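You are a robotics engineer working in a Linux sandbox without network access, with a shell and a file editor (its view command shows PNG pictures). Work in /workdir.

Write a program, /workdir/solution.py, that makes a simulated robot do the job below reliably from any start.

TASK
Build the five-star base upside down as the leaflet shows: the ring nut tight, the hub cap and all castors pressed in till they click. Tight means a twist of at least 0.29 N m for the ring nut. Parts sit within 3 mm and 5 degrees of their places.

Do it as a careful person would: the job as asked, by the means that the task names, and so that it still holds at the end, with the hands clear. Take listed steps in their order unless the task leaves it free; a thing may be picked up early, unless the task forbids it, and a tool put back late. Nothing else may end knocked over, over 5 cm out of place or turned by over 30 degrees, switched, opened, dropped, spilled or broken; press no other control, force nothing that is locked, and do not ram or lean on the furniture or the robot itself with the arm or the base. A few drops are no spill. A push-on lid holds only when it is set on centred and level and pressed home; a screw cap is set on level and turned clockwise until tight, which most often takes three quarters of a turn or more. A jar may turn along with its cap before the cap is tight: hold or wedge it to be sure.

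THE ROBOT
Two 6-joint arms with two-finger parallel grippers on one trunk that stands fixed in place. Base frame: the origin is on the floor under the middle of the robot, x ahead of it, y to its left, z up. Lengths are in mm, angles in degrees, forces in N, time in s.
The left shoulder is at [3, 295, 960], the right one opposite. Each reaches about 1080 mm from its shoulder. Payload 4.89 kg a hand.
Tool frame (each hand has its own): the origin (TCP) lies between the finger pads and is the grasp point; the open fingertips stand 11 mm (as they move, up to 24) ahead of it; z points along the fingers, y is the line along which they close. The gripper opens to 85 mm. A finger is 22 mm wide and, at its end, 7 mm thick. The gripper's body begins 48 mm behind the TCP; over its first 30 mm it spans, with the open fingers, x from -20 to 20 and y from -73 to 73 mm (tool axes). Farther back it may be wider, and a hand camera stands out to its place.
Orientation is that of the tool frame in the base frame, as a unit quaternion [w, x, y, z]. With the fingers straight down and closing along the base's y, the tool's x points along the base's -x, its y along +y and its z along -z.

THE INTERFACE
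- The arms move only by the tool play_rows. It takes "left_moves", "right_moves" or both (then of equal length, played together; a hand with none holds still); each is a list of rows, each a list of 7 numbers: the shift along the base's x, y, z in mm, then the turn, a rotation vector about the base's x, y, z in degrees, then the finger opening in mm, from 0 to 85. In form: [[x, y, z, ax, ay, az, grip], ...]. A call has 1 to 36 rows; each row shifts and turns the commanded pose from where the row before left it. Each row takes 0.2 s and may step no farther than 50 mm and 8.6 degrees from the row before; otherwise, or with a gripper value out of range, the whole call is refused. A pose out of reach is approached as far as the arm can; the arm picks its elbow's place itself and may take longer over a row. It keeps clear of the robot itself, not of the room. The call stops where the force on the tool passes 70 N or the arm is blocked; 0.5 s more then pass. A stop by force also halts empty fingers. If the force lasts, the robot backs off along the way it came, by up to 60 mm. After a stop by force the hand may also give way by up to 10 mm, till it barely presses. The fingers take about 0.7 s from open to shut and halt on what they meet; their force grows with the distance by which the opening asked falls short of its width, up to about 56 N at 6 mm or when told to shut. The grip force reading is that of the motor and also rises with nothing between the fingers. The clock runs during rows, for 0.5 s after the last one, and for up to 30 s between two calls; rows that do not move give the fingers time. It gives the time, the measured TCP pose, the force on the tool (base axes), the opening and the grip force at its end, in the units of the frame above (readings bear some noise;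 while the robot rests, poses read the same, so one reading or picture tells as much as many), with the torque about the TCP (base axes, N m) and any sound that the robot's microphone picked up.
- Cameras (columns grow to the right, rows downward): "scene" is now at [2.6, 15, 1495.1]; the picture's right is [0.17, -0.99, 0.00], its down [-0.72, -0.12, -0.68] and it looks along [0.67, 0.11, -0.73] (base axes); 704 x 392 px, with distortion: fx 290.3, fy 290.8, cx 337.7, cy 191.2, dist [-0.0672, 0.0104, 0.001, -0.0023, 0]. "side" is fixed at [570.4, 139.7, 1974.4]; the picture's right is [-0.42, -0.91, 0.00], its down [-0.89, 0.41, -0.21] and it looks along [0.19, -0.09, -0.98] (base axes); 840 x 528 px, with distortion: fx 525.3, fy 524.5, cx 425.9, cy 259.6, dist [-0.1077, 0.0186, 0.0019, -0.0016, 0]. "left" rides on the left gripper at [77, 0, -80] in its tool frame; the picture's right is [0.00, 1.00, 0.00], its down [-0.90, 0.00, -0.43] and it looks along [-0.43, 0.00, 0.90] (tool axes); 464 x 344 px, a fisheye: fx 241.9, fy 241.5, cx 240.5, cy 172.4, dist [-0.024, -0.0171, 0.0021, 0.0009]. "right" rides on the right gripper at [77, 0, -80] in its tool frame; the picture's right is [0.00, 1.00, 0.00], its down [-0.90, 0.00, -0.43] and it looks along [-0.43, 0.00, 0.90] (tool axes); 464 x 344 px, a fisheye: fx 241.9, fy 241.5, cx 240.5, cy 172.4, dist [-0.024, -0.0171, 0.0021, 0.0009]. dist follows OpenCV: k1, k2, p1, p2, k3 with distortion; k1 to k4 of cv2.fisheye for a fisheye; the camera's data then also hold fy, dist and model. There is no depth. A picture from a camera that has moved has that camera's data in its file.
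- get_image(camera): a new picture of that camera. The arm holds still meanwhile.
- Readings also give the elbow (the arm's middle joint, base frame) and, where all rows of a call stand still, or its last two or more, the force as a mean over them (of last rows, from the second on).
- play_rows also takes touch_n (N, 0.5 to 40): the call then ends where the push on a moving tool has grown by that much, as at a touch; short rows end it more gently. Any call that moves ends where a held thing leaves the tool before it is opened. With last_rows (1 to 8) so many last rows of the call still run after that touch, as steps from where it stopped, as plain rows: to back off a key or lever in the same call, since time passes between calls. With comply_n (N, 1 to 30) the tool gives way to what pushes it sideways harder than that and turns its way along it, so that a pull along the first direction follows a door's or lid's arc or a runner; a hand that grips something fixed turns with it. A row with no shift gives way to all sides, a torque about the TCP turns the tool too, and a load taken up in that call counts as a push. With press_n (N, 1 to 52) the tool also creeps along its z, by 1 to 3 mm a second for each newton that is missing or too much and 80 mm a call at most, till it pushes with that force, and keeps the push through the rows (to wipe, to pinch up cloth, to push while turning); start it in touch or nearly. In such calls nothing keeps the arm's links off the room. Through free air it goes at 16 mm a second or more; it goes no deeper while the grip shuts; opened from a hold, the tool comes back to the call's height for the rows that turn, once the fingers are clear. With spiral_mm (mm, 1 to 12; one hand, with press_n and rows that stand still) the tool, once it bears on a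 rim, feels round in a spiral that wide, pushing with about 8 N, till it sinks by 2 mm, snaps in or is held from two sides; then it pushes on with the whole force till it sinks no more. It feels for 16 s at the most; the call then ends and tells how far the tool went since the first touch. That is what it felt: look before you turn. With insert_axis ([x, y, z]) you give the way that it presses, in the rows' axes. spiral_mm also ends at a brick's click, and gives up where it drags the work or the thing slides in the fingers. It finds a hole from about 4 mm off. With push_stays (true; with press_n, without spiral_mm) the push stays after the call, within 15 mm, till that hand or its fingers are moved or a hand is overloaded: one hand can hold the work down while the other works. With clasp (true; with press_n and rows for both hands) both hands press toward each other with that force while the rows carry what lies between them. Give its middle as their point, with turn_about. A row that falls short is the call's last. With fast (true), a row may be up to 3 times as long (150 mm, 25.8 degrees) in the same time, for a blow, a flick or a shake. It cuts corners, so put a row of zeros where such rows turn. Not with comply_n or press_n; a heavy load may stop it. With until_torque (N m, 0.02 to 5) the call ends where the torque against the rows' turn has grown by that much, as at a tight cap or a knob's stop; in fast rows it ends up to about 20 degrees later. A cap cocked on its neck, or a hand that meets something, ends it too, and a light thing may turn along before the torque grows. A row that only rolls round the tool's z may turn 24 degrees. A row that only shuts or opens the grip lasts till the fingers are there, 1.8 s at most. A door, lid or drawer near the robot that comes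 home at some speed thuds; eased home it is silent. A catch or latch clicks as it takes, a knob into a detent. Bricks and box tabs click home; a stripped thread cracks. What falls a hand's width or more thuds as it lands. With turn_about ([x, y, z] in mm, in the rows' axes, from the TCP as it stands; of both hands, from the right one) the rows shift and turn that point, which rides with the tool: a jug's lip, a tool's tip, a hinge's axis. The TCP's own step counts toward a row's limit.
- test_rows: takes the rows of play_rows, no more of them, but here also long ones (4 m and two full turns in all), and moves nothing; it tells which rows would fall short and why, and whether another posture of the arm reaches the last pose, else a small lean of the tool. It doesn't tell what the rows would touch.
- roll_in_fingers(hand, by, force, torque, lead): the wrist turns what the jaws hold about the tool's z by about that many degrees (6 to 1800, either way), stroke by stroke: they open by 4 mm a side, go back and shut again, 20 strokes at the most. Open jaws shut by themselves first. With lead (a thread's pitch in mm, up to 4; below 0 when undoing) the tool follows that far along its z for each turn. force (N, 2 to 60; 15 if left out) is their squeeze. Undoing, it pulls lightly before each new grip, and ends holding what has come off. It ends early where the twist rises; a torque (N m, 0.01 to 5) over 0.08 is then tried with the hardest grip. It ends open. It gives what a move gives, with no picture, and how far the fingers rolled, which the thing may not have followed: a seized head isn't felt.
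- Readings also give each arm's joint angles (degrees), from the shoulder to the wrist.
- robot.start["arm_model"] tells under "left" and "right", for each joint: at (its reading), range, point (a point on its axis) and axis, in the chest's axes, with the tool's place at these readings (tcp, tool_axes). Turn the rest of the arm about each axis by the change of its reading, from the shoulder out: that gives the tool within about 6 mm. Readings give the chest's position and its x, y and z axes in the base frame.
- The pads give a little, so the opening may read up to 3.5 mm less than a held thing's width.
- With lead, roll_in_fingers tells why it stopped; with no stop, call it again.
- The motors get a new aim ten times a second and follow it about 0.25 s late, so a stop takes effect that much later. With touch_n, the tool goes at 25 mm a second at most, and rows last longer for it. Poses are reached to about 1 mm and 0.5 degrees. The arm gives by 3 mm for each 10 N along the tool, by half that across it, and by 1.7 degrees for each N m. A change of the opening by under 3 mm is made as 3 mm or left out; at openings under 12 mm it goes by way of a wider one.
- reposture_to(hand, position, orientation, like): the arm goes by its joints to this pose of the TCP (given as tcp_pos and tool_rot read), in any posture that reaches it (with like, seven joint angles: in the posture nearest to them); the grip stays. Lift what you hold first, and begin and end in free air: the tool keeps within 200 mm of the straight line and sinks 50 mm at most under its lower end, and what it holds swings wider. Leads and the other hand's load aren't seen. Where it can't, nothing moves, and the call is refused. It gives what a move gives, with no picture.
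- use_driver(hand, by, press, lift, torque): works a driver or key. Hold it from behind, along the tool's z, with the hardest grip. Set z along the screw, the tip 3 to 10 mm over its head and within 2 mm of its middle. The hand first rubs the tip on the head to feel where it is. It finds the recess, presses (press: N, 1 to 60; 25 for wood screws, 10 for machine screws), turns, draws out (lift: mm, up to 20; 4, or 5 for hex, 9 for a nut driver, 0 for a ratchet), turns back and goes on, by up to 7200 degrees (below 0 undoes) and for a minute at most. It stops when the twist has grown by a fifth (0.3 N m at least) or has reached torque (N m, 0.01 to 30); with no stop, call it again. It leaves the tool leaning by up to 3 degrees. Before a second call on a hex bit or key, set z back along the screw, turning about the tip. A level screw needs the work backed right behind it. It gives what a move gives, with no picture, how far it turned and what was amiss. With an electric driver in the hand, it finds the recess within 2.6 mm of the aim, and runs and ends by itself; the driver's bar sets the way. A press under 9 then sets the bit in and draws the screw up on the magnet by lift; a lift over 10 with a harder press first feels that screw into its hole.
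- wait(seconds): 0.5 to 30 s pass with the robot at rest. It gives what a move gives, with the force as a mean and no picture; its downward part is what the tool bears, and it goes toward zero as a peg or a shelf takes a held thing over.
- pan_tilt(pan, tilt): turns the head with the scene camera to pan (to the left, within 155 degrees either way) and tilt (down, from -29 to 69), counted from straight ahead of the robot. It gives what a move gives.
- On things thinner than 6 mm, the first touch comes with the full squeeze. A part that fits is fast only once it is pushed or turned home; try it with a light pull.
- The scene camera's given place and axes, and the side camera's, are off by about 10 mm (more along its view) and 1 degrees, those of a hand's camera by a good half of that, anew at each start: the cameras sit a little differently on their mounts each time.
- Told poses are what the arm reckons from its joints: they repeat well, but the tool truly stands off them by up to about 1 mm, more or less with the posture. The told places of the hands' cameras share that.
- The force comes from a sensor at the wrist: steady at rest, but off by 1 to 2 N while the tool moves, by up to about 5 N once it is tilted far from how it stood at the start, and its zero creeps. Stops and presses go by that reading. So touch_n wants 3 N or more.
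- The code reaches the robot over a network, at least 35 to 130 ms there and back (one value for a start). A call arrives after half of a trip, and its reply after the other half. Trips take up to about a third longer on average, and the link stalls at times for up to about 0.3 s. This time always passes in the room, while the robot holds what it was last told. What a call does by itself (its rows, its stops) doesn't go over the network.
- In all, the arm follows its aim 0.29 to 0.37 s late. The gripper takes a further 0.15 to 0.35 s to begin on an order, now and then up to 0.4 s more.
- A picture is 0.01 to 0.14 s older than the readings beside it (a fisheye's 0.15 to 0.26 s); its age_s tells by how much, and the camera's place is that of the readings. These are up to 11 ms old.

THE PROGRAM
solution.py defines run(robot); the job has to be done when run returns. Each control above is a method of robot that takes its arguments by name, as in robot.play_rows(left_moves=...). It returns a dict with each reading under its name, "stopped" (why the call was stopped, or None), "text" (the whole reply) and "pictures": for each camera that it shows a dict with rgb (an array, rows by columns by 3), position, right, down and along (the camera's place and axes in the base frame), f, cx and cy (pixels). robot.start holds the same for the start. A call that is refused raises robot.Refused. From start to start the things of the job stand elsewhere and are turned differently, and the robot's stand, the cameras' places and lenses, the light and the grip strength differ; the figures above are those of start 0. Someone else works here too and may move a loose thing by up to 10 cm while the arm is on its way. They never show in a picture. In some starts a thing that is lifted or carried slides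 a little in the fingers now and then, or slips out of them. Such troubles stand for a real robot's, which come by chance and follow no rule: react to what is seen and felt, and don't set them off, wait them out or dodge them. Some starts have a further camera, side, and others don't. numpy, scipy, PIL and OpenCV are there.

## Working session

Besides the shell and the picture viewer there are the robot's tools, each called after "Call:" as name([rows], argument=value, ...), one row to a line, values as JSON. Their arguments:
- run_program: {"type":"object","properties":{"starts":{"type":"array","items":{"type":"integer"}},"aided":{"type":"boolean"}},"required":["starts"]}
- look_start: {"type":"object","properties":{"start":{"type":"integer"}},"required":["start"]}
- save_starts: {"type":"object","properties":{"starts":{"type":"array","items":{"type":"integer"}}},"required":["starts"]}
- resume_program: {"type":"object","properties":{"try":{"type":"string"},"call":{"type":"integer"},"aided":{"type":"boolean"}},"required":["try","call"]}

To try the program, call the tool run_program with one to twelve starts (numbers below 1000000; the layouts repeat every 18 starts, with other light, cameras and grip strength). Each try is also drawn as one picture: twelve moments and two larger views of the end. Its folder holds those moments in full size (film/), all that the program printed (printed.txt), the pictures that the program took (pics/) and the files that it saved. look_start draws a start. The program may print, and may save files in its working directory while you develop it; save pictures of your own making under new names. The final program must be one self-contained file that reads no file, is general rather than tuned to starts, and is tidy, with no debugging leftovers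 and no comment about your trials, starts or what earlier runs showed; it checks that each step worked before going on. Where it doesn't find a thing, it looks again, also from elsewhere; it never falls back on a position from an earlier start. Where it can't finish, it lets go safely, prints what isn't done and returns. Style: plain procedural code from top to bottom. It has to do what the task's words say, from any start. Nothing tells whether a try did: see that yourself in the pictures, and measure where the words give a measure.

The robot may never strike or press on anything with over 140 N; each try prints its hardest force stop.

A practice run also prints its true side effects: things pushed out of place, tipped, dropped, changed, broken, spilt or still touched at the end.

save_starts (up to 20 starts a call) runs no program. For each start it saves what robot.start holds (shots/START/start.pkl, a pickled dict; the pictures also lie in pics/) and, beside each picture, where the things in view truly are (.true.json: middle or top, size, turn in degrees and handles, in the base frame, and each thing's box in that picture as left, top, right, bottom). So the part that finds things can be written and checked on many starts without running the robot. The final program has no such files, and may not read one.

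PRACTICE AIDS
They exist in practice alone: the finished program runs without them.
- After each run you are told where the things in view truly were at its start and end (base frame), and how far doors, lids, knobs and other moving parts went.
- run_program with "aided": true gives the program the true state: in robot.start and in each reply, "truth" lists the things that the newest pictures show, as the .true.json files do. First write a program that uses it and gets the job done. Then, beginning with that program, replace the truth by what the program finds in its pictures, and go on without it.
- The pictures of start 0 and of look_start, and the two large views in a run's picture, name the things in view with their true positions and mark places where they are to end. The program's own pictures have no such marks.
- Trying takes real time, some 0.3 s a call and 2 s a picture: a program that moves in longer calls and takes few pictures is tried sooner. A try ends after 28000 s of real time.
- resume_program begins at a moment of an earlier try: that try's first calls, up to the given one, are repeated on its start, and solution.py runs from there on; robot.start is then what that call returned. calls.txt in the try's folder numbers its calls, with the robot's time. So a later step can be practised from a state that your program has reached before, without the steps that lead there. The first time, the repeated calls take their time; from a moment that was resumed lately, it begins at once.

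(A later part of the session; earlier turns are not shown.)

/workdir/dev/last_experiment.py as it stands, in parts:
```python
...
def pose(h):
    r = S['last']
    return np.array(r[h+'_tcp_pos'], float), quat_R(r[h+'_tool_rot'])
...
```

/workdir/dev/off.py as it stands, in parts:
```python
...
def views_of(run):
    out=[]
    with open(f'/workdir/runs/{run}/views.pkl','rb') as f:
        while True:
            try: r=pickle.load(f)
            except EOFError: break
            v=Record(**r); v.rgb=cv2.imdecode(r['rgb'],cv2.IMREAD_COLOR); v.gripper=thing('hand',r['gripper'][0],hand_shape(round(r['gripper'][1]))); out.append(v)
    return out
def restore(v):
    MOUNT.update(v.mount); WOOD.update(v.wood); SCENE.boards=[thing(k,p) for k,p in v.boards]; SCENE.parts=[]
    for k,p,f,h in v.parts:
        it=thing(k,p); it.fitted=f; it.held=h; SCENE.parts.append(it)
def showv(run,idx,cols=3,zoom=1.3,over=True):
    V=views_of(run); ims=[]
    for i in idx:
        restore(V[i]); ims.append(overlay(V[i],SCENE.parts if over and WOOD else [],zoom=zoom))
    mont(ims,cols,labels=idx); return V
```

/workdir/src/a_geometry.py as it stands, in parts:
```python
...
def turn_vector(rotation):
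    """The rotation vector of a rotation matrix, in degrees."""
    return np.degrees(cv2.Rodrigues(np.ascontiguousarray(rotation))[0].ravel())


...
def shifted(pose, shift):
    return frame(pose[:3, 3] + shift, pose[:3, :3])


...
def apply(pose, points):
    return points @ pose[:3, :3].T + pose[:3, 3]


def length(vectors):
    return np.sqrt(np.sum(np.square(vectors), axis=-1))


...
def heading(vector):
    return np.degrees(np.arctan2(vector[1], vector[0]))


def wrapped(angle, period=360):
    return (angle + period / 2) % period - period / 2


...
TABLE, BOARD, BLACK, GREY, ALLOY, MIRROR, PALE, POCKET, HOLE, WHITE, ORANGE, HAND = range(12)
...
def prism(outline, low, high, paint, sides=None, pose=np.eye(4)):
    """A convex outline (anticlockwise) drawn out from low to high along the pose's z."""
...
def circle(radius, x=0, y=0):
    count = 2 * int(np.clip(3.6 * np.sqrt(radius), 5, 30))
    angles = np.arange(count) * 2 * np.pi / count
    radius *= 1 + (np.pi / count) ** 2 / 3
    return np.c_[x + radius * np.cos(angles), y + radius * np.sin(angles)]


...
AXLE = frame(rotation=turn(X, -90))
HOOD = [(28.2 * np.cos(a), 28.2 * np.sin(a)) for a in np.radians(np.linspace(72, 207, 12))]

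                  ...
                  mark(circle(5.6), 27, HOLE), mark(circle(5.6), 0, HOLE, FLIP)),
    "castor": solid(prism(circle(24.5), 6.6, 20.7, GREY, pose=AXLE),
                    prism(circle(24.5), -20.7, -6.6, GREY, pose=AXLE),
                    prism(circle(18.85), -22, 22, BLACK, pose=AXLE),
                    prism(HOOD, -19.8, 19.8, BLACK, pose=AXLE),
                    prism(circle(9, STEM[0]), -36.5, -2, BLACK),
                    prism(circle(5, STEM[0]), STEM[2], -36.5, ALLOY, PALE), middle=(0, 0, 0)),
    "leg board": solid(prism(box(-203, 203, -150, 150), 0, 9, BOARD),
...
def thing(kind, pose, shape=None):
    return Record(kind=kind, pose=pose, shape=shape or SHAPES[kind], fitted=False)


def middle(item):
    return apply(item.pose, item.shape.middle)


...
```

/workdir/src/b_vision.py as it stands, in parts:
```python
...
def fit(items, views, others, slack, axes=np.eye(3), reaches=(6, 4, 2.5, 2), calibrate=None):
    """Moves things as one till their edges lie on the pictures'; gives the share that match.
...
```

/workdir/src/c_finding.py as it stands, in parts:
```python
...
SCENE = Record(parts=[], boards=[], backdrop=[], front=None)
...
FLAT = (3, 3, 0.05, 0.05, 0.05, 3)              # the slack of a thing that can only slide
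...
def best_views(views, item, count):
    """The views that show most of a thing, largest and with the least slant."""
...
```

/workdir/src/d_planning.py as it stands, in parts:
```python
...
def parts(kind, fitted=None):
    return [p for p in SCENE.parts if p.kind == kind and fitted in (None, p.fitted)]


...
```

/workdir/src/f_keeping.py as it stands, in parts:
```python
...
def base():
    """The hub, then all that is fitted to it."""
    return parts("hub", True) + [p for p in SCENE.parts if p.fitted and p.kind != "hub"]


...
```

View /workdir/tmp/v.png

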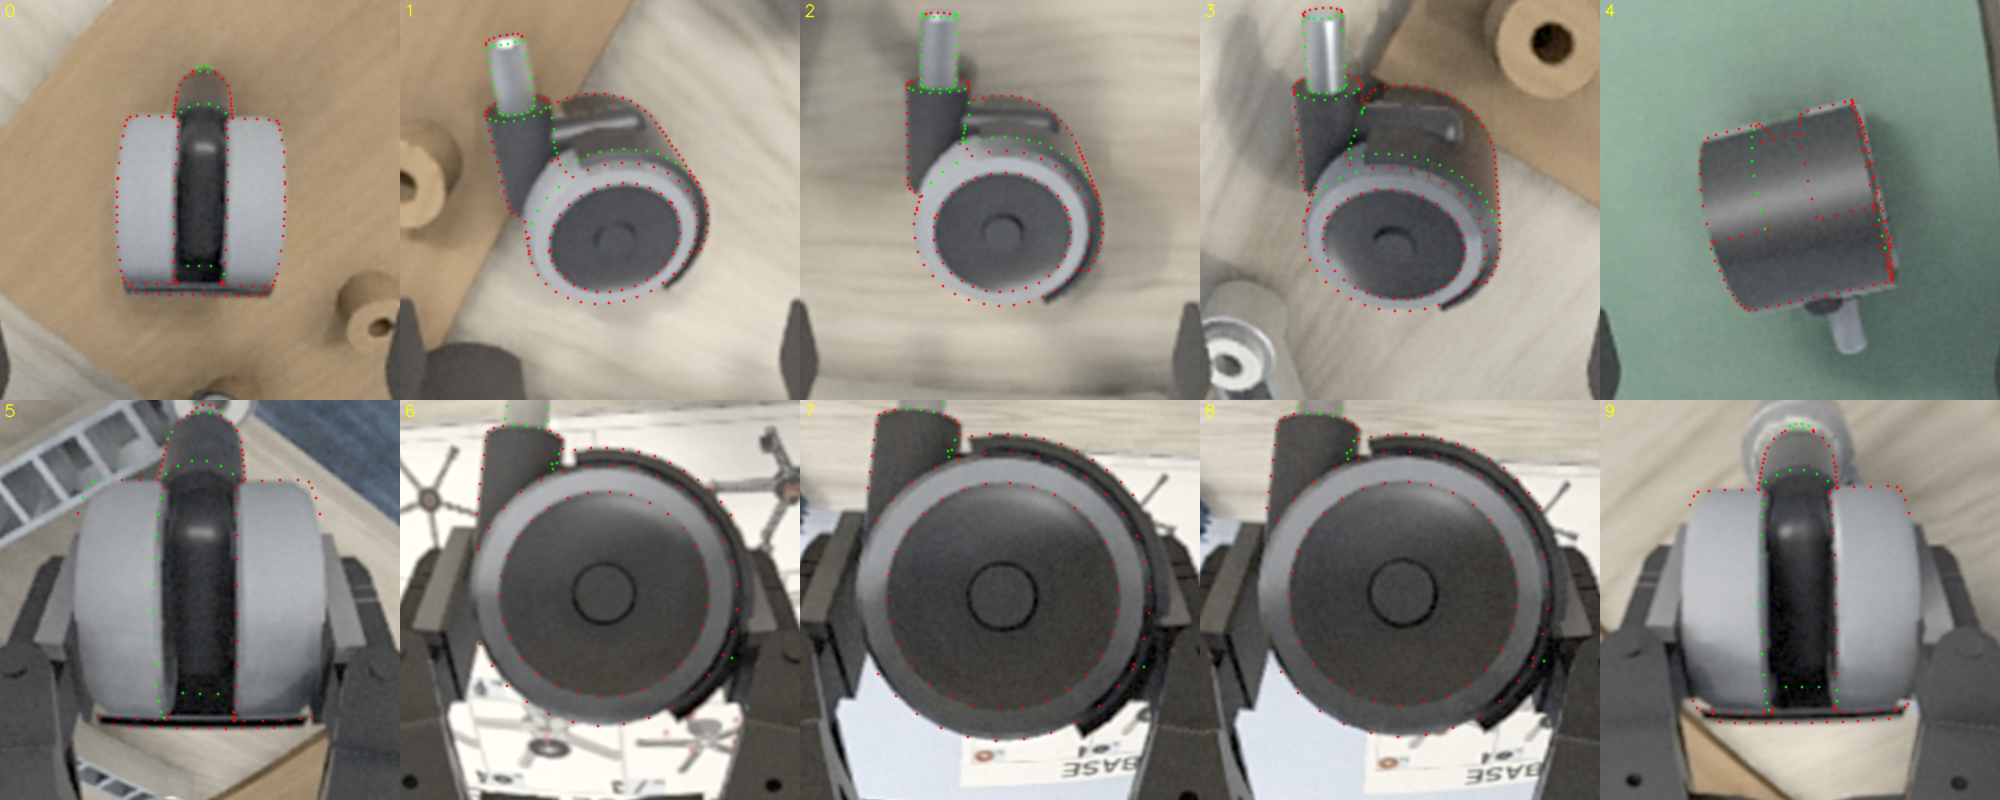

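```bash
cd /workdir; sed -n '/^ 536.8 carrier/,/^ 572.8 MISHAP/p' runs/010_start15/log.txt | grep '   \. \|left' | cut -c1-250; sed -n '/^1102.2/,/^1135/p' runs/010_start15/log.txt | cut -c1-220 | head -30;  sed -n '/^1403.3 insp/,/^1440/p' runs/010_start15/log.txt | cut -c1-220 | head -30
```

```text
 538.8    . r 5 [540.8 247.4 845.9] lean 0 roll -8 F [0.2 0.1 1.9] Mz 0.02 w 43.2  
 540.1    . r 12 touch_=5 [541.  247.4 846. ] lean 0 roll -8 F [-0.6 -0.5  0.7] Mz -0.01 w 43.2 the force on the tool changed by as much 
 545.7    . r 3 press_=10 spiral=4 [540.1 247.  826.5] lean 2 roll -8 F [ 0.2 -1.1  0.9] Mz 0.0 w 43.2 it sank and bears again, or is held from the right tool went since the first touch: [-1.3, -0.4, -19.5]
 547.5    . r 6 press_=15 [540.7 247.4 825.4] lean 2 roll -8 F [-0.2 -1.5 14. ] Mz -0.01 w 43.2  
 547.5 left 7.0 [ 0.1 -0.1]
 548.8    . r 3 [539.9 247.  859.5] lean 1 roll -8 F [-0.4  0.3 -0.9] Mz -0.01 w 43.2  
 550.5    . r 5 [540.7 247.  861.1] lean 0 roll -8 F [ 0.3 -0.3 -1. ] Mz 0.0 w 43.2  
 552.5    . r 5 [540.7 248.4 845.6] lean 0 roll -8 F [0.  0.  0.1] Mz 0.0 w 43.2  
 553.8    . r 12 touch_=5 [540.8 248.6 845.5] lean 1 roll -8 F [0.4 0.1 0.3] Mz 0.0 w 43.2 the force on the tool changed by as much 
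 557.8    . r 3 press_=10 spiral=4 [540.6 249.4 825.7] lean 3 roll -7 F [ 0.  -1.1  1.5] Mz 0.02 w 43.2 it sank and bears again, or is held from the right tool went since the first touch: [-0.2, 1.0, -19.9]
 559.6    . r 6 press_=15 [541.2 249.8 825.2] lean 3 roll -7 F [-0.9 -3.  13.8] Mz 0.03 w 43.2  
 559.6 left 6.8 [0.7 1.9]
 560.9    . r 3 [540.2 249.8 859.2] lean 3 roll -7 F [ 0.4 -0.3 -1.4] Mz -0.01 w 43.2  
 562.6    . r 5 [541.  247.3 860.4] lean 0 roll -8 F [ 0.4  0.1 -1.6] Mz -0.01 w 43.2  
 564.6    . r 5 [540.7 249.4 845.9] lean 1 roll -8 F [-0.3 -0.3 -1.2] Mz 0.0 w 43.2  
 565.9    . r 12 touch_=5 [540.8 249.4 845.6] lean 1 roll -8 F [-0.6 -0.5  0. ] Mz 0.0 w 43.2 the force on the tool changed by as much 
 569.6    . r 3 press_=10 spiral=4 [541.1 249.4 825.4] lean 2 roll -8 F [-0.7 -0.6  1.8] Mz 0.01 w 43.2 it sank and bears again, or is held from the right tool went since the first touch: [0.3, -0.1, -19.9]
 571.5    . r 6 press_=15 [541.8 249.7 825.2] lean 3 roll -8 F [-2.2 -2.8 13.6] Mz 0.03 w 43.2  
 571.5 left 6.8 [0.9 0.6]
 572.8    . r 3 [540.9 249.3 859.7] lean 3 roll -8 F [ 0.   0.2 -0.9] Mz -0.03 w 43.2  
1102.2    . r 17 [527.5 248.9 876.7] lean 0 roll 44 F [ 0.3 -0.2  0.4] Mz 0.0 w 84.8  
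1102.2    view 176 right
1104.6    . r 8 [531.5 251.8 867.1] lean 0 roll -0 F [1.  0.2 0.6] Mz 0.01 w 84.8  
1104.6    view 177 right
1104.6 inspect 0.53 castor [528.8 228.9 812.1] z[ 0.01 -0.    1.  ] yaw -137.4 moved [  1.5 -18.2  13.5] [ 7.1 -0.1  1.7]
1104.6 pick right 0.0 True 0
1106.7    . r 6 [528.7 228.4 863.8] lean 0 roll -2 F [ 0.4 -0.6  0.4] Mz 0.0 w 54.7  
1109.4    . r 10 touch_=5 [529.2 228.5 818.6] lean 1 roll -2 F [ 0.6 -0.8  0.8] Mz 0.01 w 54.7  
1111.3    . r 1 [528.8 229.  819. ] lean 1 roll -2 F [ 0.1 -0.9  0.6] Mz 0.01 w 43.2  
1113.4    . r 6 [527.4 226.5 859.4] lean 1 roll -1 F [ 0.3 -0.5  0.4] Mz 0.0 w 43.2  heard: pop
1113.4    view 178 right
1113.4 hold 0.51 moved [-0.2 -0.2 -0.2] [-0.6  0.2  0.2]
1113.4 base 0.83 moved [-3.7  0.4 -0. ] [-0.  0. -0.]
1113.4 carrier 0.9 moved [-0.5 -0.1 -0. ] [ 0. -0. -0.]
1115.3    . r 5 [522.5 226.9 844.8] lean 0 roll -1 F [ 1.2 -1.  -0.8] Mz 0.01 w 43.2  
1117.0    . r 12 touch_=5 [522.2 227.  839.3] lean 0 roll -1 F [ 0.4 -0.5  1.1] Mz -0.01 w 43.2 the force on the tool changed by as much 
1121.6    . r 3 press_=10 spiral=4 [523.9 228.7 820.8] lean 0 roll -1 F [ 0.1 -0.1  2.4] Mz 0.0 w 43.2 it sank and bears again, or is held from the right tool went since the first touch: [1.1, 1.5, -18.4]
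1121.6 left 3.1 [1.3 1.9]
1123.2    . r 5 press_=25 [523.3 229.  818.7] lean 0 roll -1 F [-4.2 -5.6 22.8] Mz -0.05 w 43.2  heard: snap
1125.4    . r 1 [522.8 228.5 819.1] lean 1 roll -1 F [ 0.8 -0.2  1.2] Mz 0.01 w 55.3  
1127.3    . r 6 [528.2 230.7 867.9] lean 1 roll 0 F [ 0.9 -0.6  0.5] Mz 0.0 w 85.2  
1127.3 MISHAP the right hand was held up on its way
1128.7    . r 4 [528.  230.9 918. ] lean 1 roll 0 F [ 1. -1.  0.] Mz -0.01 w 85.2  
1132.9    . r 17 [ 560.2 -559.7  999.8] lean 0 roll 31 F [ 1.2 -0.1  0.5] Mz 0.0 w 85.2  
1135.5    . l 10 [679.6 330.  958.2] lean 0 roll -4 F [ 1.1  0.6 -0.7] Mz 0.01 w 85.2  
1403.3 inspect 0.68 castor [662.3 -78.5 760.8] z[ 1.   -0.01  0.  ] yaw -90.8 moved [0.3 1.1 0.2] [-0.5 -0.3 -0.7]
1403.3 pick right 4.0 True 14
1406.7    . r 8 [666.  -78.5 808.6] lean 45 roll -11 F [ 1.6 -2.6  0.9] Mz -0.22 w 66.8  
1409.4    . r 10 touch_=5 [665.4 -78.4 764.7] lean 45 roll -11 F [ 0.9 -2.1  1.3] Mz -0.16 w 66.8  
1411.6    . r 1 [665.6 -78.5 764.9] lean 45 roll -11 F [ 0.6 -2.8  0.4] Mz -0.21 w 54.4  
1414.7    . r 12 [859.8 -14.7 853.6] lean 45 roll -10 F [-0.1  0.  -1.5] Mz -0.02 w 54.4  
1414.7    view 230 right
1414.7 hold 0.61 moved [-0.4  0.9  0.3] [-0.1 -0.4  0.7]
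1414.7 base 0.66 moved [1.6 1.3 0. ] [-0.  -0.   0.6]
1414.7 carrier 0.54 moved [ 0.7 -0.9  0. ] [0. 0. 0.]
1416.5    . r 5 [863.2 -13.7 839.1] lean 45 roll -8 F [ 0.3  1.2 -1.7] Mz -0.11 w 54.4  
1417.9    . r 12 touch_=5 [864.2 -13.7 838.4] lean 44 roll -8 F [ 0.3  1.  -0.3] Mz -0.07 w 54.4 the force on the tool changed by as much 
1426.5    . r 3 press_=10 spiral=4 [860.3 -14.6 818. ] lean 46 roll -7 F [-1.5  0.2  0.7] Mz -0.04 w 54.1 it sank and bears again, or is held from the right tool went since the first touch: [-3.6, -1.2, -20.1]
1428.4    . r 6 press_=15 [860.3 -14.3 817.7] lean 46 roll -7 F [-1.6 -0.1 13.4] Mz -0.08 w 54.1  
1428.4 left 5.9 [-3.2 -0.6]
1430.1    . r 5 press_=25 [859.8 -14.4 816.6] lean 47 roll -7 F [-5.6 -2.8 23.3] Mz 0.0 w 54.1  heard: snap
1432.2    . r 1 [859.8 -14.5 816.6] lean 47 roll -7 F [-0.3 -0.3 -0.2] Mz 0.01 w 67.7  
1434.5    . r 8 [862.  -17.9 862.6] lean 11 roll -3 F [ 0.4 -0.7  0.1] Mz 0.01 w 85.2  
1434.5 MISHAP the right hand was held up on its way
1436.0    . r 4 [861.6 -17.8 912.3] lean 11 roll -3 F [-0.4 -0.4 -0.1] Mz 0.0 w 85.2  
1439.5    . r 14 [ 559.3 -559.1 1000.1] lean 0 roll 31 F [ 0.6 -1.5  0. ] Mz -0.02 w 85.2  
1442.2    . l 10 [680.8 330.  957.9] lean 0 roll -4 F [ 0.9  1.2 -0.2] Mz 0.01 w 85.2  
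1442.2    view 231 left
1444.2    . l 6 [869.2 330.  957.8] lean 0 roll -3 F [ 0.8  0.8 -1.1] Mz 0.0 w 85.2  
1444.2    view 232 left
1446.5    . l 8 [870.  650.8 957.7] lean 0 roll -25 F [ 1.   0.8 -0.9] Mz 0.0 w 85.2  
1446.5    view 233 left
1448.5    . l 6 [680.3 649.1 957.9] lean 0 roll -32 F [ 0.9  0.8 -0.4] Mz -0.01 w 85.2  
1448.5    view 234 left
1450.5    . l 6 [560.5 640.4 999.5] lean 0 roll -38 F [ 1.1  0.7 -0.4] Mz -0.01 w 85.2  
```

```bash
cd /workdir; python3 - <<'EOF'
import re
p='src/a_geometry.py'; s=open(p).read()
s=s.replace("np.linspace(72, 207, 12)","np.linspace(66, 207, 12)").replace("circle(24.5), 6.6, 20.7,","circle(24.5), 6.6, 21,").replace("circle(24.5), -20.7, -6.6,","circle(24.5), -21, -6.6,").replace("prism(HOOD, -19.8, 19.8,","prism(HOOD, -20.5, 20.5,").replace("-36.5, -2, BLACK","-36.3, -5, BLACK").replace("STEM[2], -36.5,","STEM[2], -36.3,")
open(p,'w').write(s)
EOF
cat > tmp/t22.py <<'EOF'
exec(open('dev/off.py').read())
for run in ('010_start15','010_start13'):
  V=views_of(run)
  for i,v in enumerate(V):
    restore(v); held=[p for p in SCENE.parts if p.held]
    if not held or length(held[0].pose[:2,3]-v.gripper.pose[:2,3])>120 or v.gripper.pose[2,3]>900: continue
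    it=held[0]; others=[p for p in SCENE.parts if p is not it]; axes=v.gripper.pose[:3,:3]; out=[]
    for d in (0,2,4,6,8):
        r=thing(it.kind,shifted(it.pose,-d*Z)); sc=fit([r],[v],others,(1.5,0.8,0.7,0.7,1.5,0.7),axes,reaches=(6,4,2.5,2))
        m=axes.T@(middle(r)-middle(it)); out.append('%.2f(%.1f %.1f %.1f|%.1f)'%(sc,*m,(axes.T@turn_vector(r.pose[:3,:3]@it.pose[:3,:3].T))[1]))
    print(i,it.kind,*out)
EOF
python3 tmp/t22.py
```

```text
22 leg 0.86(-0.4 0.6 0.2|0.0) 0.85(-0.7 0.6 0.8|0.1) 0.78(-1.5 0.6 1.7|-0.1) 0.43(-0.2 -0.1 5.3|2.7) 0.44(0.2 -0.5 7.8|3.9)
26 leg 0.93(0.2 0.6 0.6|0.0) 0.92(0.0 0.6 1.1|0.1) 0.88(-0.4 0.6 1.8|0.1) 0.62(-1.5 0.4 3.6|0.4) 0.46(0.9 -0.5 7.9|3.9)
30 leg 0.84(-1.2 0.1 0.2|0.2) 0.84(-1.4 0.1 0.7|0.3) 0.75(-1.9 0.1 1.6|0.3) 0.45(-0.8 0.7 5.2|3.0) 0.44(-0.4 1.2 7.8|4.0)
34 leg 0.94(0.0 -0.5 0.3|0.0) 0.94(-0.2 -0.5 0.9|0.1) 0.85(-0.9 -0.5 1.8|-0.0) 0.53(0.1 -0.2 4.6|2.5) 0.48(0.7 0.6 7.8|4.0)
38 leg 0.76(-0.5 -0.8 -0.2|-0.0) 0.73(-1.1 -0.8 1.0|0.8) 0.57(-1.8 -0.6 2.9|1.8) 0.53(-2.4 -0.4 4.7|2.5) 0.48(-3.0 -0.2 6.5|3.1)
42 plate 0.85(0.4 1.0 -0.1|-0.3) 0.77(0.2 0.9 0.9|-1.0) 0.52(-0.3 0.2 3.2|-2.4) 0.42(-0.9 -0.4 5.1|-3.3) 0.28(-0.5 0.4 7.9|0.4)
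46 nut 0.47(1.6 0.1 0.5|0.3) 0.64(0.8 0.2 2.2|0.3) 0.66(-0.3 0.1 3.8|-0.1) 0.51(-1.4 0.1 5.5|-0.4) 0.31(-1.7 -0.3 7.7|0.1)
50 cap 0.68(0.1 0.1 0.1|0.3) 0.65(-1.1 0.2 1.7|-0.0) 0.45(-2.0 0.2 3.6|0.0) 0.05(-0.6 -0.2 5.9|0.1) 0.10(0.1 -0.0 8.0|-0.0)
54 bush 0.85(0.3 -0.4 0.1|-0.3) 0.84(-1.0 -0.4 1.8|-0.2) 0.72(-2.1 -0.4 3.6|0.1) 0.38(1.1 -0.1 6.2|-0.2) 0.39(-0.1 -0.1 8.0|0.1)
58 bush 0.76(0.5 0.1 0.1|-0.2) 0.74(-0.8 0.1 1.8|-0.1) 0.66(-2.0 0.0 3.6|0.2) 0.25(1.2 0.2 6.2|-0.2) 0.28(0.2 0.1 8.0|-0.0)
62 bush 0.72(0.4 -0.7 0.1|-0.2) 0.74(-0.9 -0.7 1.8|-0.1) 0.70(-2.0 -0.7 3.6|0.2) 0.38(1.2 -0.1 6.2|-0.2) 0.39(0.1 -0.1 8.0|-0.0)
66 bush 0.80(-0.4 0.1 -0.1|-0.2) 0.74(-1.6 0.1 1.7|0.0) 0.57(-2.7 0.0 3.5|0.4) 0.30(0.6 -0.1 6.1|-0.2) 0.30(-0.5 0.0 7.9|0.1)
70 bush 0.53(0.1 -0.2 -0.0|-0.0) 0.43(-1.4 -0.2 1.4|-0.0) 0.43(-2.8 -0.2 2.8|0.0) 0.41(-4.3 -0.2 4.2|0.0) 0.41(-5.7 -0.2 5.6|0.0)
74 castor 0.54(0.4 -1.1 0.6|0.1) 0.59(-0.4 -0.9 2.0|-0.8) 0.59(-1.1 -0.8 3.7|-0.5) 0.63(-0.8 -0.8 6.1|-0.9) 0.58(-1.6 -0.8 7.6|-0.8)
75 castor 0.54(-0.1 -0.6 0.3|-0.3) 0.58(-0.5 -0.6 2.1|-0.8) 0.61(-1.6 -0.5 3.6|-0.1) 0.65(-1.5 -0.5 5.9|-0.9) 0.59(-2.4 -0.5 7.5|-0.7)
76 castor 0.56(-0.2 -0.2 -0.0|-0.1) 0.59(-0.6 -0.1 1.9|-0.2) 0.64(-0.7 -0.1 4.3|-0.7) 0.67(-1.5 -0.1 5.7|-0.7) 0.55(-2.3 -0.1 7.5|-0.5)
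77 castor 0.54(0.3 -0.3 -0.0|-0.7) 0.59(-0.7 -0.2 1.9|-0.2) 0.59(-0.8 -0.2 4.2|-0.5) 0.62(-1.5 -0.1 5.7|-0.5) 0.50(-2.2 -0.1 7.6|-0.5)
108 castor 0.63(0.0 -0.9 -0.3|0.1) 0.55(-0.7 -0.9 1.8|0.5) 0.47(-0.4 -0.9 3.9|-0.1) 0.43(-0.7 -0.8 5.9|-0.2) 0.34(0.0 -0.8 8.0|-0.3)
163 castor 0.53(-0.6 2.2 0.0|0.4) 0.50(-1.0 2.0 1.2|0.9) 0.13(2.5 -0.0 2.9|0.0) 0.11(3.8 0.1 4.2|0.2) 0.12(5.4 0.0 5.7|-0.1)
178 castor 0.51(-0.2 -0.4 -0.1|0.1) 0.46(-0.5 -0.3 1.9|0.4) 0.46(-0.1 -0.2 4.0|0.0) 0.42(-0.1 -0.2 6.0|0.2) 0.42(0.0 -0.1 8.0|-0.2)
205 castor 0.49(-1.8 1.6 -0.2|0.5) 0.42(-2.1 1.3 0.9|1.1) 0.08(2.9 0.2 2.9|0.0) 0.07(4.8 0.3 4.3|-0.2) 0.08(5.3 0.3 5.7|0.2)
220 castor 0.61(-0.4 0.0 -0.2|0.2) 0.52(-1.1 0.0 1.8|0.5) 0.47(-0.5 0.1 3.9|-0.0) 0.39(-0.2 0.1 6.0|-0.4) 0.35(-0.6 0.2 7.9|-0.3)
230 castor 0.64(-0.7 1.1 0.5|-0.4) 0.67(-0.7 1.1 1.2|0.6) 0.51(-1.2 0.8 2.5|0.9) 0.10(4.0 0.6 4.3|-0.1) 0.13(5.8 0.5 5.8|0.0)
241 castor 0.51(0.1 0.3 -0.1|0.2) 0.44(-1.1 0.3 1.5|-0.3) 0.35(-1.9 0.4 3.6|0.0) 0.29(-2.0 0.1 5.7|0.2) 0.28(-3.1 -0.0 7.5|0.0)
22 leg 0.89(-0.5 0.2 0.6|0.2) 0.90(-0.7 0.2 0.9|0.1) 0.90(-1.0 0.2 1.2|0.1) 0.50(0.3 0.9 5.9|3.5) 0.47(-0.1 1.0 7.3|3.6)
26 leg 0.91(-0.1 -0.3 0.8|0.0) 0.93(-0.4 -0.4 1.2|0.0) 0.93(-0.6 -0.4 1.6|0.1) 0.53(-0.1 -0.2 3.9|2.1) 0.48(0.4 0.4 7.4|3.8)
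30 leg 0.87(-0.4 0.0 0.5|0.2) 0.88(-0.7 0.0 0.8|0.1) 0.83(-1.4 0.0 1.4|-0.1) 0.49(0.3 0.7 5.8|3.6) 0.44(-0.5 0.9 7.7|3.2)
44 leg 0.87(-0.1 -0.1 0.4|0.3) 0.88(-0.4 -0.1 0.7|0.3) 0.83(-1.0 -0.1 1.3|-0.0) 0.44(0.3 0.6 5.3|3.1) 0.42(-0.2 0.9 7.6|3.3)
48 leg 0.79(1.5 -0.4 2.9|4.4) 0.86(0.6 -0.5 3.8|4.4) 0.91(-0.2 -0.5 4.5|4.3) 0.93(-0.5 -0.5 4.9|4.3) 0.84(-1.6 -0.5 5.7|3.8)
52 plate 0.78(-0.1 -0.0 0.2|0.1) 0.78(-0.2 0.0 0.7|-0.3) 0.46(-0.6 0.1 2.2|-1.1) 0.21(1.3 -0.4 5.9|1.5) 0.19(1.4 -0.3 7.8|0.7)
56 nut 0.75(0.1 0.4 -0.0|-0.1) 0.55(-1.0 0.1 1.5|-0.5) 0.30(-1.8 -0.1 3.6|0.1) 0.33(0.0 0.4 6.1|-0.0) 0.36(0.1 0.4 8.1|0.0)
60 cap 0.80(0.1 0.2 0.2|0.5) 0.79(-1.0 0.1 1.7|-0.0) 0.45(-2.0 -0.0 3.5|0.0) 0.12(-0.5 0.1 6.0|0.0) 0.18(-0.1 0.2 8.0|-0.1)
```

```bash
cd /workdir; grep -n "stock 0" runs/010_start15/log.txt | cut -c1-30 | tr '\n' ' '; grep "   view" runs/010_start15/log.txt | awk '{printf "%s:%s%s ",$3,$1,substr($4,1,1)}' | cut -c1-3000; cat > tmp/t23.py <<'EOF'
exec(open('dev/off.py').read())
def legs(run,sets):
  V=views_of(run)
  for s in sets:
    restore(V[s[-1]+1] if s[-1]+1<len(V) else V[s[-1]]); vs=[V[i] for i in s]; hub=parts('hub')[0]
    sc=fit(base(),best_views(vs,hub,4),SCENE.parts,FLAT,reaches=(8,4,2)); out=[]
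    core=[p for p in base() if length((p.pose-hub.pose)[:2,3])<5]; fit(core,best_views(vs,hub,4),SCENE.parts,FLAT,reaches=(3,2))
    for l in parts('leg',True):
        k=fit([l],best_views(vs,l,3),SCENE.parts,FLAT,reaches=(8,4,2,2)); root=apply(l.pose,9*X)-hub.pose[:3,3]
        out.append('%.0f: yaw %.1f root %.1f r%.1f (%.2f)'%(heading(l.pose[:3,0]),wrapped(heading(l.pose[:3,0]),72),wrapped(heading(root),72),length(root[:2]),k))
    print(s[0],round(sc,2),hub.pose[:2,3],' | '.join(out))
legs('010_start15',[(43,44,45,46,47),(48,49,50,51),(78,79,80,81),range(109,117),range(137,145),range(207,215),range(231,239)])
legs('010_start13',[range(61,69)])
EOF
python3 tmp/t23.py
```

```text
38:  49.1 stock 0 {'hub': 1, ' 459: 587.4 stock 0 {'hub': 1,  525: 726.4 stock 0 {'hub': 1,  569: 792.5 stock 0 {'hub': 1,  657: 930.5 stock 0 {'hub': 1,  724:1045.4 stock 0 {'hub': 1,  793:1153.3 stock 0 {'hub': 1,  859:1255.9 stock 0 {'hub': 1,  979:1459.7 stock 0 {'hub': 1,  0:4.5l 1:6.7l 2:9.0l 3:11.0l 4:15.4r 5:17.5r 6:20.0r 7:22.2r 8:25.8r 9:28.4r 10:30.7r 11:33.5r 12:41.3l 13:43.8l 14:46.5l 15:49.1l 16:68.5l 17:70.9l 18:85.2l 19:87.3l 20:90.8l 21:93.0l 22:102.1l 23:111.6l 24:114.9l 25:117.1l 26:126.5l 27:135.8l 28:139.8l 29:142.1l 30:151.1l 31:159.8l 32:162.8l 33:165.2l 34:174.8l 35:184.1l 36:188.2l 37:190.5l 38:201.5l 39:210.2l 40:215.0l 41:217.2l 42:226.1l 43:236.8l 44:239.7l 45:242.1l 46:250.1l 47:257.8l 48:321.8l 49:323.9l 50:332.2l 51:348.0l 52:356.0r 53:358.4r 54:367.1r 55:386.9r 56:391.7r 57:394.1r 58:403.1r 59:411.4r 60:416.3r 61:418.7r 62:427.0r 63:440.3r 64:448.9l 65:451.3l 66:460.2l 67:472.2l 68:477.0l 69:479.1l 70:491.0l 71:499.6l 72:510.0r 73:512.2r 74:523.0r 75:536.8r 76:550.5r 77:562.6r 78:581.1l 79:583.0l 80:585.4l 81:587.4l 82:608.5l 83:610.5l 84:613.1l 85:615.3l 86:627.4l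 87:629.4l 88:631.8l 89:633.7l 90:669.2r 91:671.4r 92:673.8r 93:676.2r 94:684.0r 95:686.4r 96:692.9r 97:695.2r 98:708.5l 99:710.7l 100:713.1l 101:715.2l 102:719.7r 103:721.6r 104:724.2r 105:726.4r 106:741.1r 107:743.5r 108:753.7r 109:774.5l 110:776.7l 111:779.0l 112:781.0l 113:785.5r 114:787.7r 115:790.3r 116:792.5r 117:809.0l 118:811.2l 119:813.8l 120:816.0l 121:820.4r 122:822.6r 123:825.0r 124:827.0r 125:836.3l 126:838.3l 127:840.6l 128:842.6l 129:847.1r 130:849.3r 131:851.8r 132:853.8r 133:873.0l 134:875.2l 135:894.8l 136:897.0l 137:912.9l 138:914.9l 139:917.3l 140:919.3l 141:923.7r 142:925.7r 143:928.3r 144:930.5r 145:952.8l 146:954.7l 147:957.3l 148:959.5l 149:963.9r 150:965.9r 151:968.3r 152:970.4r 153:980.4l 154:982.6l 155:984.9l 156:987.1l 157:991.6r 158:993.5r 159:995.9r 160:997.9r 161:1017.9l 162:1020.2l 163:1031.3l 164:1038.7r 165:1040.7r 166:1043.2r 167:1045.4r 168:1057.3r 169:1059.3r 170:1061.7r 171:1063.6r 172:1073.6r 173:1075.5r 174:1077.9r 175:1079.9r 176:1102.2r 177:1104.6r 178:1113.4r 179:1135.5l 180:1137.5l 181:1139.9l 182:1142.1l 183:1146.5r 184:1148.5r 185:1151.1r 186:1153.3r 187:1173.1l 188:1175.2l 189:1177.8l 190:1180.0l 191:1184.5r 192:1186.4r 193:1189.0r 194:1191.2r 195:1200.3l 196:1202.2l 197:1204.6l 198:1206.8l 199:1211.2r 200:1213.2r 201:1215.6r 202:1217.8r 203:1226.5r 204:1228.6r 205:1241.2r 206:1249.1l 207:1251.3l 208:1253.7l 209:1255.9l 210:1274.2l 211:1276.2l 212:1278.7l 213:1280.9l 214:1292.1l 215:1294.0l 216:1296.4l 217:1298.4l 218:1330.6r 219:1332.9r 220:1342.0r 221:1355.9r 222:1365.9l 223:1368.1l 224:1370.3l 225:1372.5l 226:1380.5r 227:1382.8r 228:1400.9r 229:1403.3r 230:1414.7r 231:1442.2l 232:1444.2l 233:1446.5l 234:1448.5l 235:1453.0r 236:1454.9r 237:1457.5r 238:1459.7r 239:1478.0l 240:1480.4l 241:1491.4l 
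43 0.76 [738.85 152.09] 15: yaw 15.3 root 16.2 r44.0 (0.78) | 88: yaw 15.9 root 15.5 r43.1 (0.85) | -56: yaw 16.1 root 15.4 r42.3 (0.94) | -128: yaw 15.9 root 15.0 r42.7 (0.93) | 159: yaw 15.0 root 16.2 r42.7 (0.81)
48 0.76 [737.24 151.14] 16: yaw 15.9 root 15.2 r42.7 (0.83) | 88: yaw 16.2 root 13.5 r43.5 (0.73) | -55: yaw 17.3 root 14.5 r42.8 (0.75) | -128: yaw 15.7 root 15.8 r42.5 (0.88) | 160: yaw 15.8 root 15.1 r42.8 (0.68)
78 0.68 [738.25 150.1 ] 15: yaw 14.9 root 12.6 r42.4 (0.70) | 87: yaw 14.8 root 14.3 r42.3 (0.71) | -57: yaw 15.1 root 14.3 r43.5 (0.76) | -130: yaw 14.1 root 12.4 r41.8 (0.77) | 158: yaw 13.7 root 13.7 r43.7 (0.86)
109 0.63 [735.46 149.43] 15: yaw 14.7 root 13.0 r44.2 (0.66) | 87: yaw 14.9 root 11.3 r43.5 (0.72) | -58: yaw 14.3 root 13.0 r43.3 (0.66) | -130: yaw 14.2 root 13.0 r43.6 (0.62) | 157: yaw 13.3 root 12.2 r42.0 (0.63)
137 0.67 [732.01 148.68] 92: yaw 20.0 root 16.9 r42.4 (0.72) | 163: yaw 18.8 root 18.8 r42.3 (0.59) | 20: yaw 19.8 root 16.9 r43.7 (0.71) | -53: yaw 19.3 root 17.8 r43.6 (0.71) | -125: yaw 19.0 root 18.2 r44.3 (0.61)
207 0.63 [729.56 150.24] 93: yaw 20.6 root 19.2 r41.9 (0.59) | 163: yaw 19.1 root 19.8 r43.4 (0.65) | 20: yaw 20.2 root 16.8 r42.3 (0.75) | -52: yaw 19.7 root 19.5 r44.0 (0.69) | -125: yaw 19.4 root 19.2 r42.5 (0.76)
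231 0.66 [726.24 148.55] 93: yaw 20.8 root 18.4 r42.4 (0.65) | 164: yaw 19.8 root 19.9 r42.7 (0.68) | 21: yaw 21.0 root 17.8 r43.2 (0.70) | -52: yaw 20.3 root 18.7 r43.3 (0.68) | -124: yaw 20.1 root 19.0 r44.3 (0.61)
61 0.6 [766.41 144.81] -140: yaw 3.6 root 5.3 r44.0 (0.04) | 3: yaw 3.5 root 3.3 r42.6 (0.78) | 147: yaw 3.5 root 2.5 r43.1 (0.74) | -67: yaw 5.1 root 2.9 r43.7 (0.73) | 75: yaw 2.8 root 2.1 r43.2 (0.85)
```

```bash
cd /workdir; python3 -c "
exec(open('dev/off.py').read())
showv('010_start15',[163,205,230,54,70,46],3,1.3)"
```

```text
(no output)
```

View /workdir/tmp/v.png

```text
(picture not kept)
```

```bash
cd /workdir; cat dev/mock.py; cat dev/build.py; cat tmp/t3.py
```

```text
"""kinematic mock: python3 dev/mock.py START  (runs in tmp/mockSTART)"""
import os,sys
exec(open('/workdir/dev/off.py').read())
S=int(sys.argv[1]); opts=sys.argv[2:]
V=load(f'007_start{S}'); usecal(S); find_furniture([v for v in V if v.name=='survey'])
W=[thing(k,p) for k,p in pickle.load(open(f'/workdir/tmp/parts{S}.pkl','rb'))]
for p in W:
    if p.kind!='castor':
        ax=p.pose[:3,2]; lean=min((r[0] for r in RESTS[p.kind]),key=lambda a:abs(a-angle_between(ax,Z)))
        p.pose=turned(p.pose,swing(ax,turn(Z,heading(ax))@turn(Y,lean)@Z),middle(p)); p.pose=shifted(p.pose,(ground(middle(p))-corners(p)[:,2].min())*Z)
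B=list(SCENE.boards); FRONT=SCENE.front; v0=V[0]
rng=np.random.default_rng(S); TM={h:frame(rng.normal(0,3,3),turn(rng.normal(0,.35,3),1)) for h in HANDS}
uu,vv=np.meshgrid(np.arange(464),np.arange(344)); d=(np.stack([uu,vv],-1).reshape(-1,2)-v0.centre)/v0.focus; b=length(d); a=b.copy()
for _ in range(8): a=b/(1+a**2*np.polyval(v0.bend[::-1],a**2))
RAYS=np.c_[d/(b[:,None]+1e-9)*np.sin(a)[:,None],np.cos(a)]
CAM=frame((77,0,-80),np.array([[0,1,0],[-0.9028,0,-0.4302],[-0.4302,0,0.9028]]).T)
COL=np.array([(190,165,140),(105,75,50),(30,30,30),(95,95,95),(150,150,150),(110,110,110),(170,170,170),(55,55,55),(4,4,4),(215,210,200),(190,70,20),(40,40,40)],float)
class Robot:
    class Refused(Exception): pass
    def __init__(s):
        s.p={'left':frame((559,45,1024),DOWN),'right':frame((490,-418,1028),DOWN)}; s.w={h:85. for h in HANDS}; s.held={h:None for h in HANDS}; s.t=0; s.nut=0; s.M=0; s.picks=0; s.start=s.reply(None,'')
    def reply(s,stop,text):
        r=dict(t=s.t,stopped=stop,text=text)
        for h in HANDS:
            q=Rot.from_matrix(s.p[h][:3,:3]).as_quat(); r.update({h+'_tcp_pos':s.p[h][:3,3].round(1).tolist(),h+'_tool_rot':np.r_[q[3],q[:3]].round(3).tolist(),h+'_gripper_width':s.w[h],h+'_ft_force':[0,0,0],h+'_moment':[0,0,s.M]})
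        return r
    def floor(s,it):
        hub=[p for p in W if p.kind=='hub'][0]; k=it.kind
        seats={'leg':[hub.pose@frame(r@X*PIN,r) for r in STAR],'plate':[hub.pose@frame(29.8*Z)],'nut':[hub.pose@frame((54-6.4*min(s.nut,1090)/1090)*Z)],'cap':[hub.pose@frame(62.8*Z)],
               'bush':[p.pose@frame((SOCKET,0,9.8)) for p in W if p.kind=='leg'],'castor':[p.pose@frame(4.9*Z) for p in W if p.kind=='bush']}.get(k,[])
        pt=apply(it.pose,STEM*(k=='castor'))
        for se in seats:
            e=length((pt-se[:3,3])[:2])
            if e<6: s.err=e; s.seat=se; return pt[2]-se[2,3]
        s.err=None
        return corners(it)[:,2].min()-(TOP+9*any(np.all(abs(apply(inverse(b.pose),middle(it))[:2])<b.shape.corners.max(0)[:2]) for b in B))
    def play_rows(s,left_moves=None,right_moves=None,fast=False,touch_n=None,press_n=None,until_torque=None,**kw):
        h='left' if left_moves else 'right'; R=np.array(left_moves or right_moves); stop=None; text=''
        assert len(R)<=36 and R.shape[1]==7 and R[:,6].min()>=0 and R[:,6].max()<=85
        for r in R:
            rv=length(r[3:6]); roll=rv>0 and abs(unit(r[3:6])@s.p[h][:3,2])>.9999 and not r[:3].any()
            assert length(r[:3])<=50*(3 if fast else 1) and rv<=(25.8 if fast else 24.001 if roll else 8.601),(r,fast)
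        for r in R:
            s.t+=.2; old=s.p[h]; s.p[h]=frame(old[:3,3]+r[:3],turn(r[3:6],1)@old[:3,:3]); T=s.p[h]
            if wrist(h,T[:3,3],T[:3,2]).stretch>820 or abs(roll_of(h,T))>174: print('REACH',s.t,h,T[:3,3],wrist(h,T[:3,3],T[:3,2]).stretch,roll_of(h,T))
            if s.held[h] and r[6]>s.w[h]:
                it=s.held[h][0]; s.held[h]=None; s.M=0; gap=s.floor(it); it.pose=shifted(it.pose,-gap*Z)
                if s.err is not None: it.pose=shifted(it.pose,(s.seat[:3,3]-apply(it.pose,STEM*(it.kind=='castor'))))
                print('%.0f released'%s.t,h,it.kind,'gap %.1f'%gap,'err',s.err and round(s.err,2),'tilt %.1f'%angle_between(it.pose[:3,2],Z),flush=True)
            if not s.held[h]:
                s.w[h]=float(r[6])
                if r[6]==0:
                    for it in W:
                        if length(middle(it)-T[:3,3])>120: continue
                        g=np.array([(x,0,fingertip(30)-z) for x in np.linspace(-10,10,9) for z in np.linspace(1,30,12)]); f=[]
                        for sg in (1,-1):
                            eye=apply(T,np.array([0,sg*3000.,10])); f.append((3000-cast([it],eye,unit(apply(T,g)-eye))[0]).max())
                        if np.isfinite(f[0]+f[1]) and max(f)<42 and min(f)>0:
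                            it.pose=shifted(it.pose,-T[:3,1]*(f[0]-f[1])/2*(it.kind!='nut' or not s.nut)); s.held[h]=(it,inverse(T)@it.pose); s.w[h]=float(f[0]+f[1]); s.picks+=1
            if s.held[h]:
                it,hold=s.held[h]; it.pose=T@hold; gap=s.floor(it)
                if it.kind=='nut' and s.err is not None and gap<1 and r[5]<0 and press_n:
                    s.nut+=-r[5]; s.M=.05+max(0,s.nut-1090)*.02
                    if until_torque and s.M>until_torque+.05: stop='torque'
                if (gap<0 and touch_n) or press_n:
                    s.p[h]=shifted(T,-gap*Z); it.pose=s.p[h]@hold
                    if touch_n and r[2]<0: stop='touch'
                    if press_n and press_n>30: text='heard: snap'
                elif gap<-4: print('HELD SUNK',s.t,it.kind,gap)
            pts=apply(s.p[h],hand_points(round(s.w[h]),round(s.w[h])))
            if r[:6].any():
                near=[p for p in W+B if not (s.held[h] and p is s.held[h][0]) and length((middle(p)-T[:3,3])[:2])<330]
                for p in near:
                    loc=apply(inverse(p.pose),pts); out=np.maximum.reduceat(loc@p.shape.normals.T-p.shape.offsets,p.shape.firsts,axis=1)
                    if out.min()<-1: print('HIT %.1f'%s.t,h,p.kind,round(out.min(),1))
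            if stop: break
        s.t+=.6
        return s.reply(stop,text)
    def get_image(s,camera):
        told=s.p[camera]@CAM; C=told@TM[camera]; rays=RAYS@C[:3,:3].T; eye=C[:3,3]
        far,paint,nor=cast(W+B+[thing('hand',s.p[camera],hand_shape(round(s.w[camera])))],eye,rays)
        rgb=COL[paint]*(.8+.2*nor[:,2:3]); x=eye[0]+rays[:,0]*(TOP-eye[2])/np.minimum(rays[:,2],-1e-3)
        rgb[(paint==TABLE)&((x<FRONT)|(x>1400))]=(120,125,135)
        rgb=cv2.GaussianBlur(rgb.reshape(344,464,3),(0,0),.6)+rng.normal(0,2,(344,464,3)); s.t+=.2
        return dict(pictures={camera:dict(rgb=rgb.clip(0,255).astype(np.uint8),position=told[:3,3],right=told[:3,0],down=told[:3,1],along=told[:3,2],f=v0.focus[0],fy=v0.focus[1],cx=v0.centre[0],cy=v0.centre[1],dist=v0.bend)})
d=f'/workdir/tmp/mock{S}'; os.system(f'rm -rf {d}; mkdir -p {d}'); os.chdir(d)
G={}; exec(compile(open('/workdir/solution.py').read(),'/workdir/solution.py','exec'),G)
t0=time.time(); G['run'](Robot()); print('real',time.time()-t0)
import glob,sys,re
final='final' in sys.argv
out=[]
for f in sorted(glob.glob('/workdir/src/*.py')):
    if final and 'z_debug' in f: continue
    s=open(f).read()
    if final: s=''.join(l for l in s.splitlines(True) if not l.rstrip().endswith('#DBG'))
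    out.append(s.strip('\n'))
open(sys.argv[-1] if sys.argv[-1].endswith('.py') and len(sys.argv)>1 else '/workdir/solution.py','w').write('\n\n\n'.join(out)+'\n')
exec(open('dev/off.py').read())
for s in map(int,sys.argv[1:]):
    V=load(f'007_start{s}'); usecal(s); V=[v for v in V if v.name=='survey']; T=truths(s); parts=[]; find_furniture(V)
    for kind,n in COUNTS.items():
        t0=time.time(); f=search(kind,V,parts,n); out=[]
        for it in f:
            c=boxcentre(it); tt=[t for t in T if t['name'].endswith(kind)]
            d=min([length((c-t['centre'])[:2]) for t in tt] or [-1])
            out.append('%.2f(%d,%d°)'%(it.merit,d,angle_between(it.pose[:3,2],Z)))
        print(s,kind,'%.1fs'%(time.time()-t0),*out); parts+=f[:n]
    pickle.dump([(p.kind,p.pose) for p in parts],open(f'tmp/parts{s}.pkl','wb'))
```

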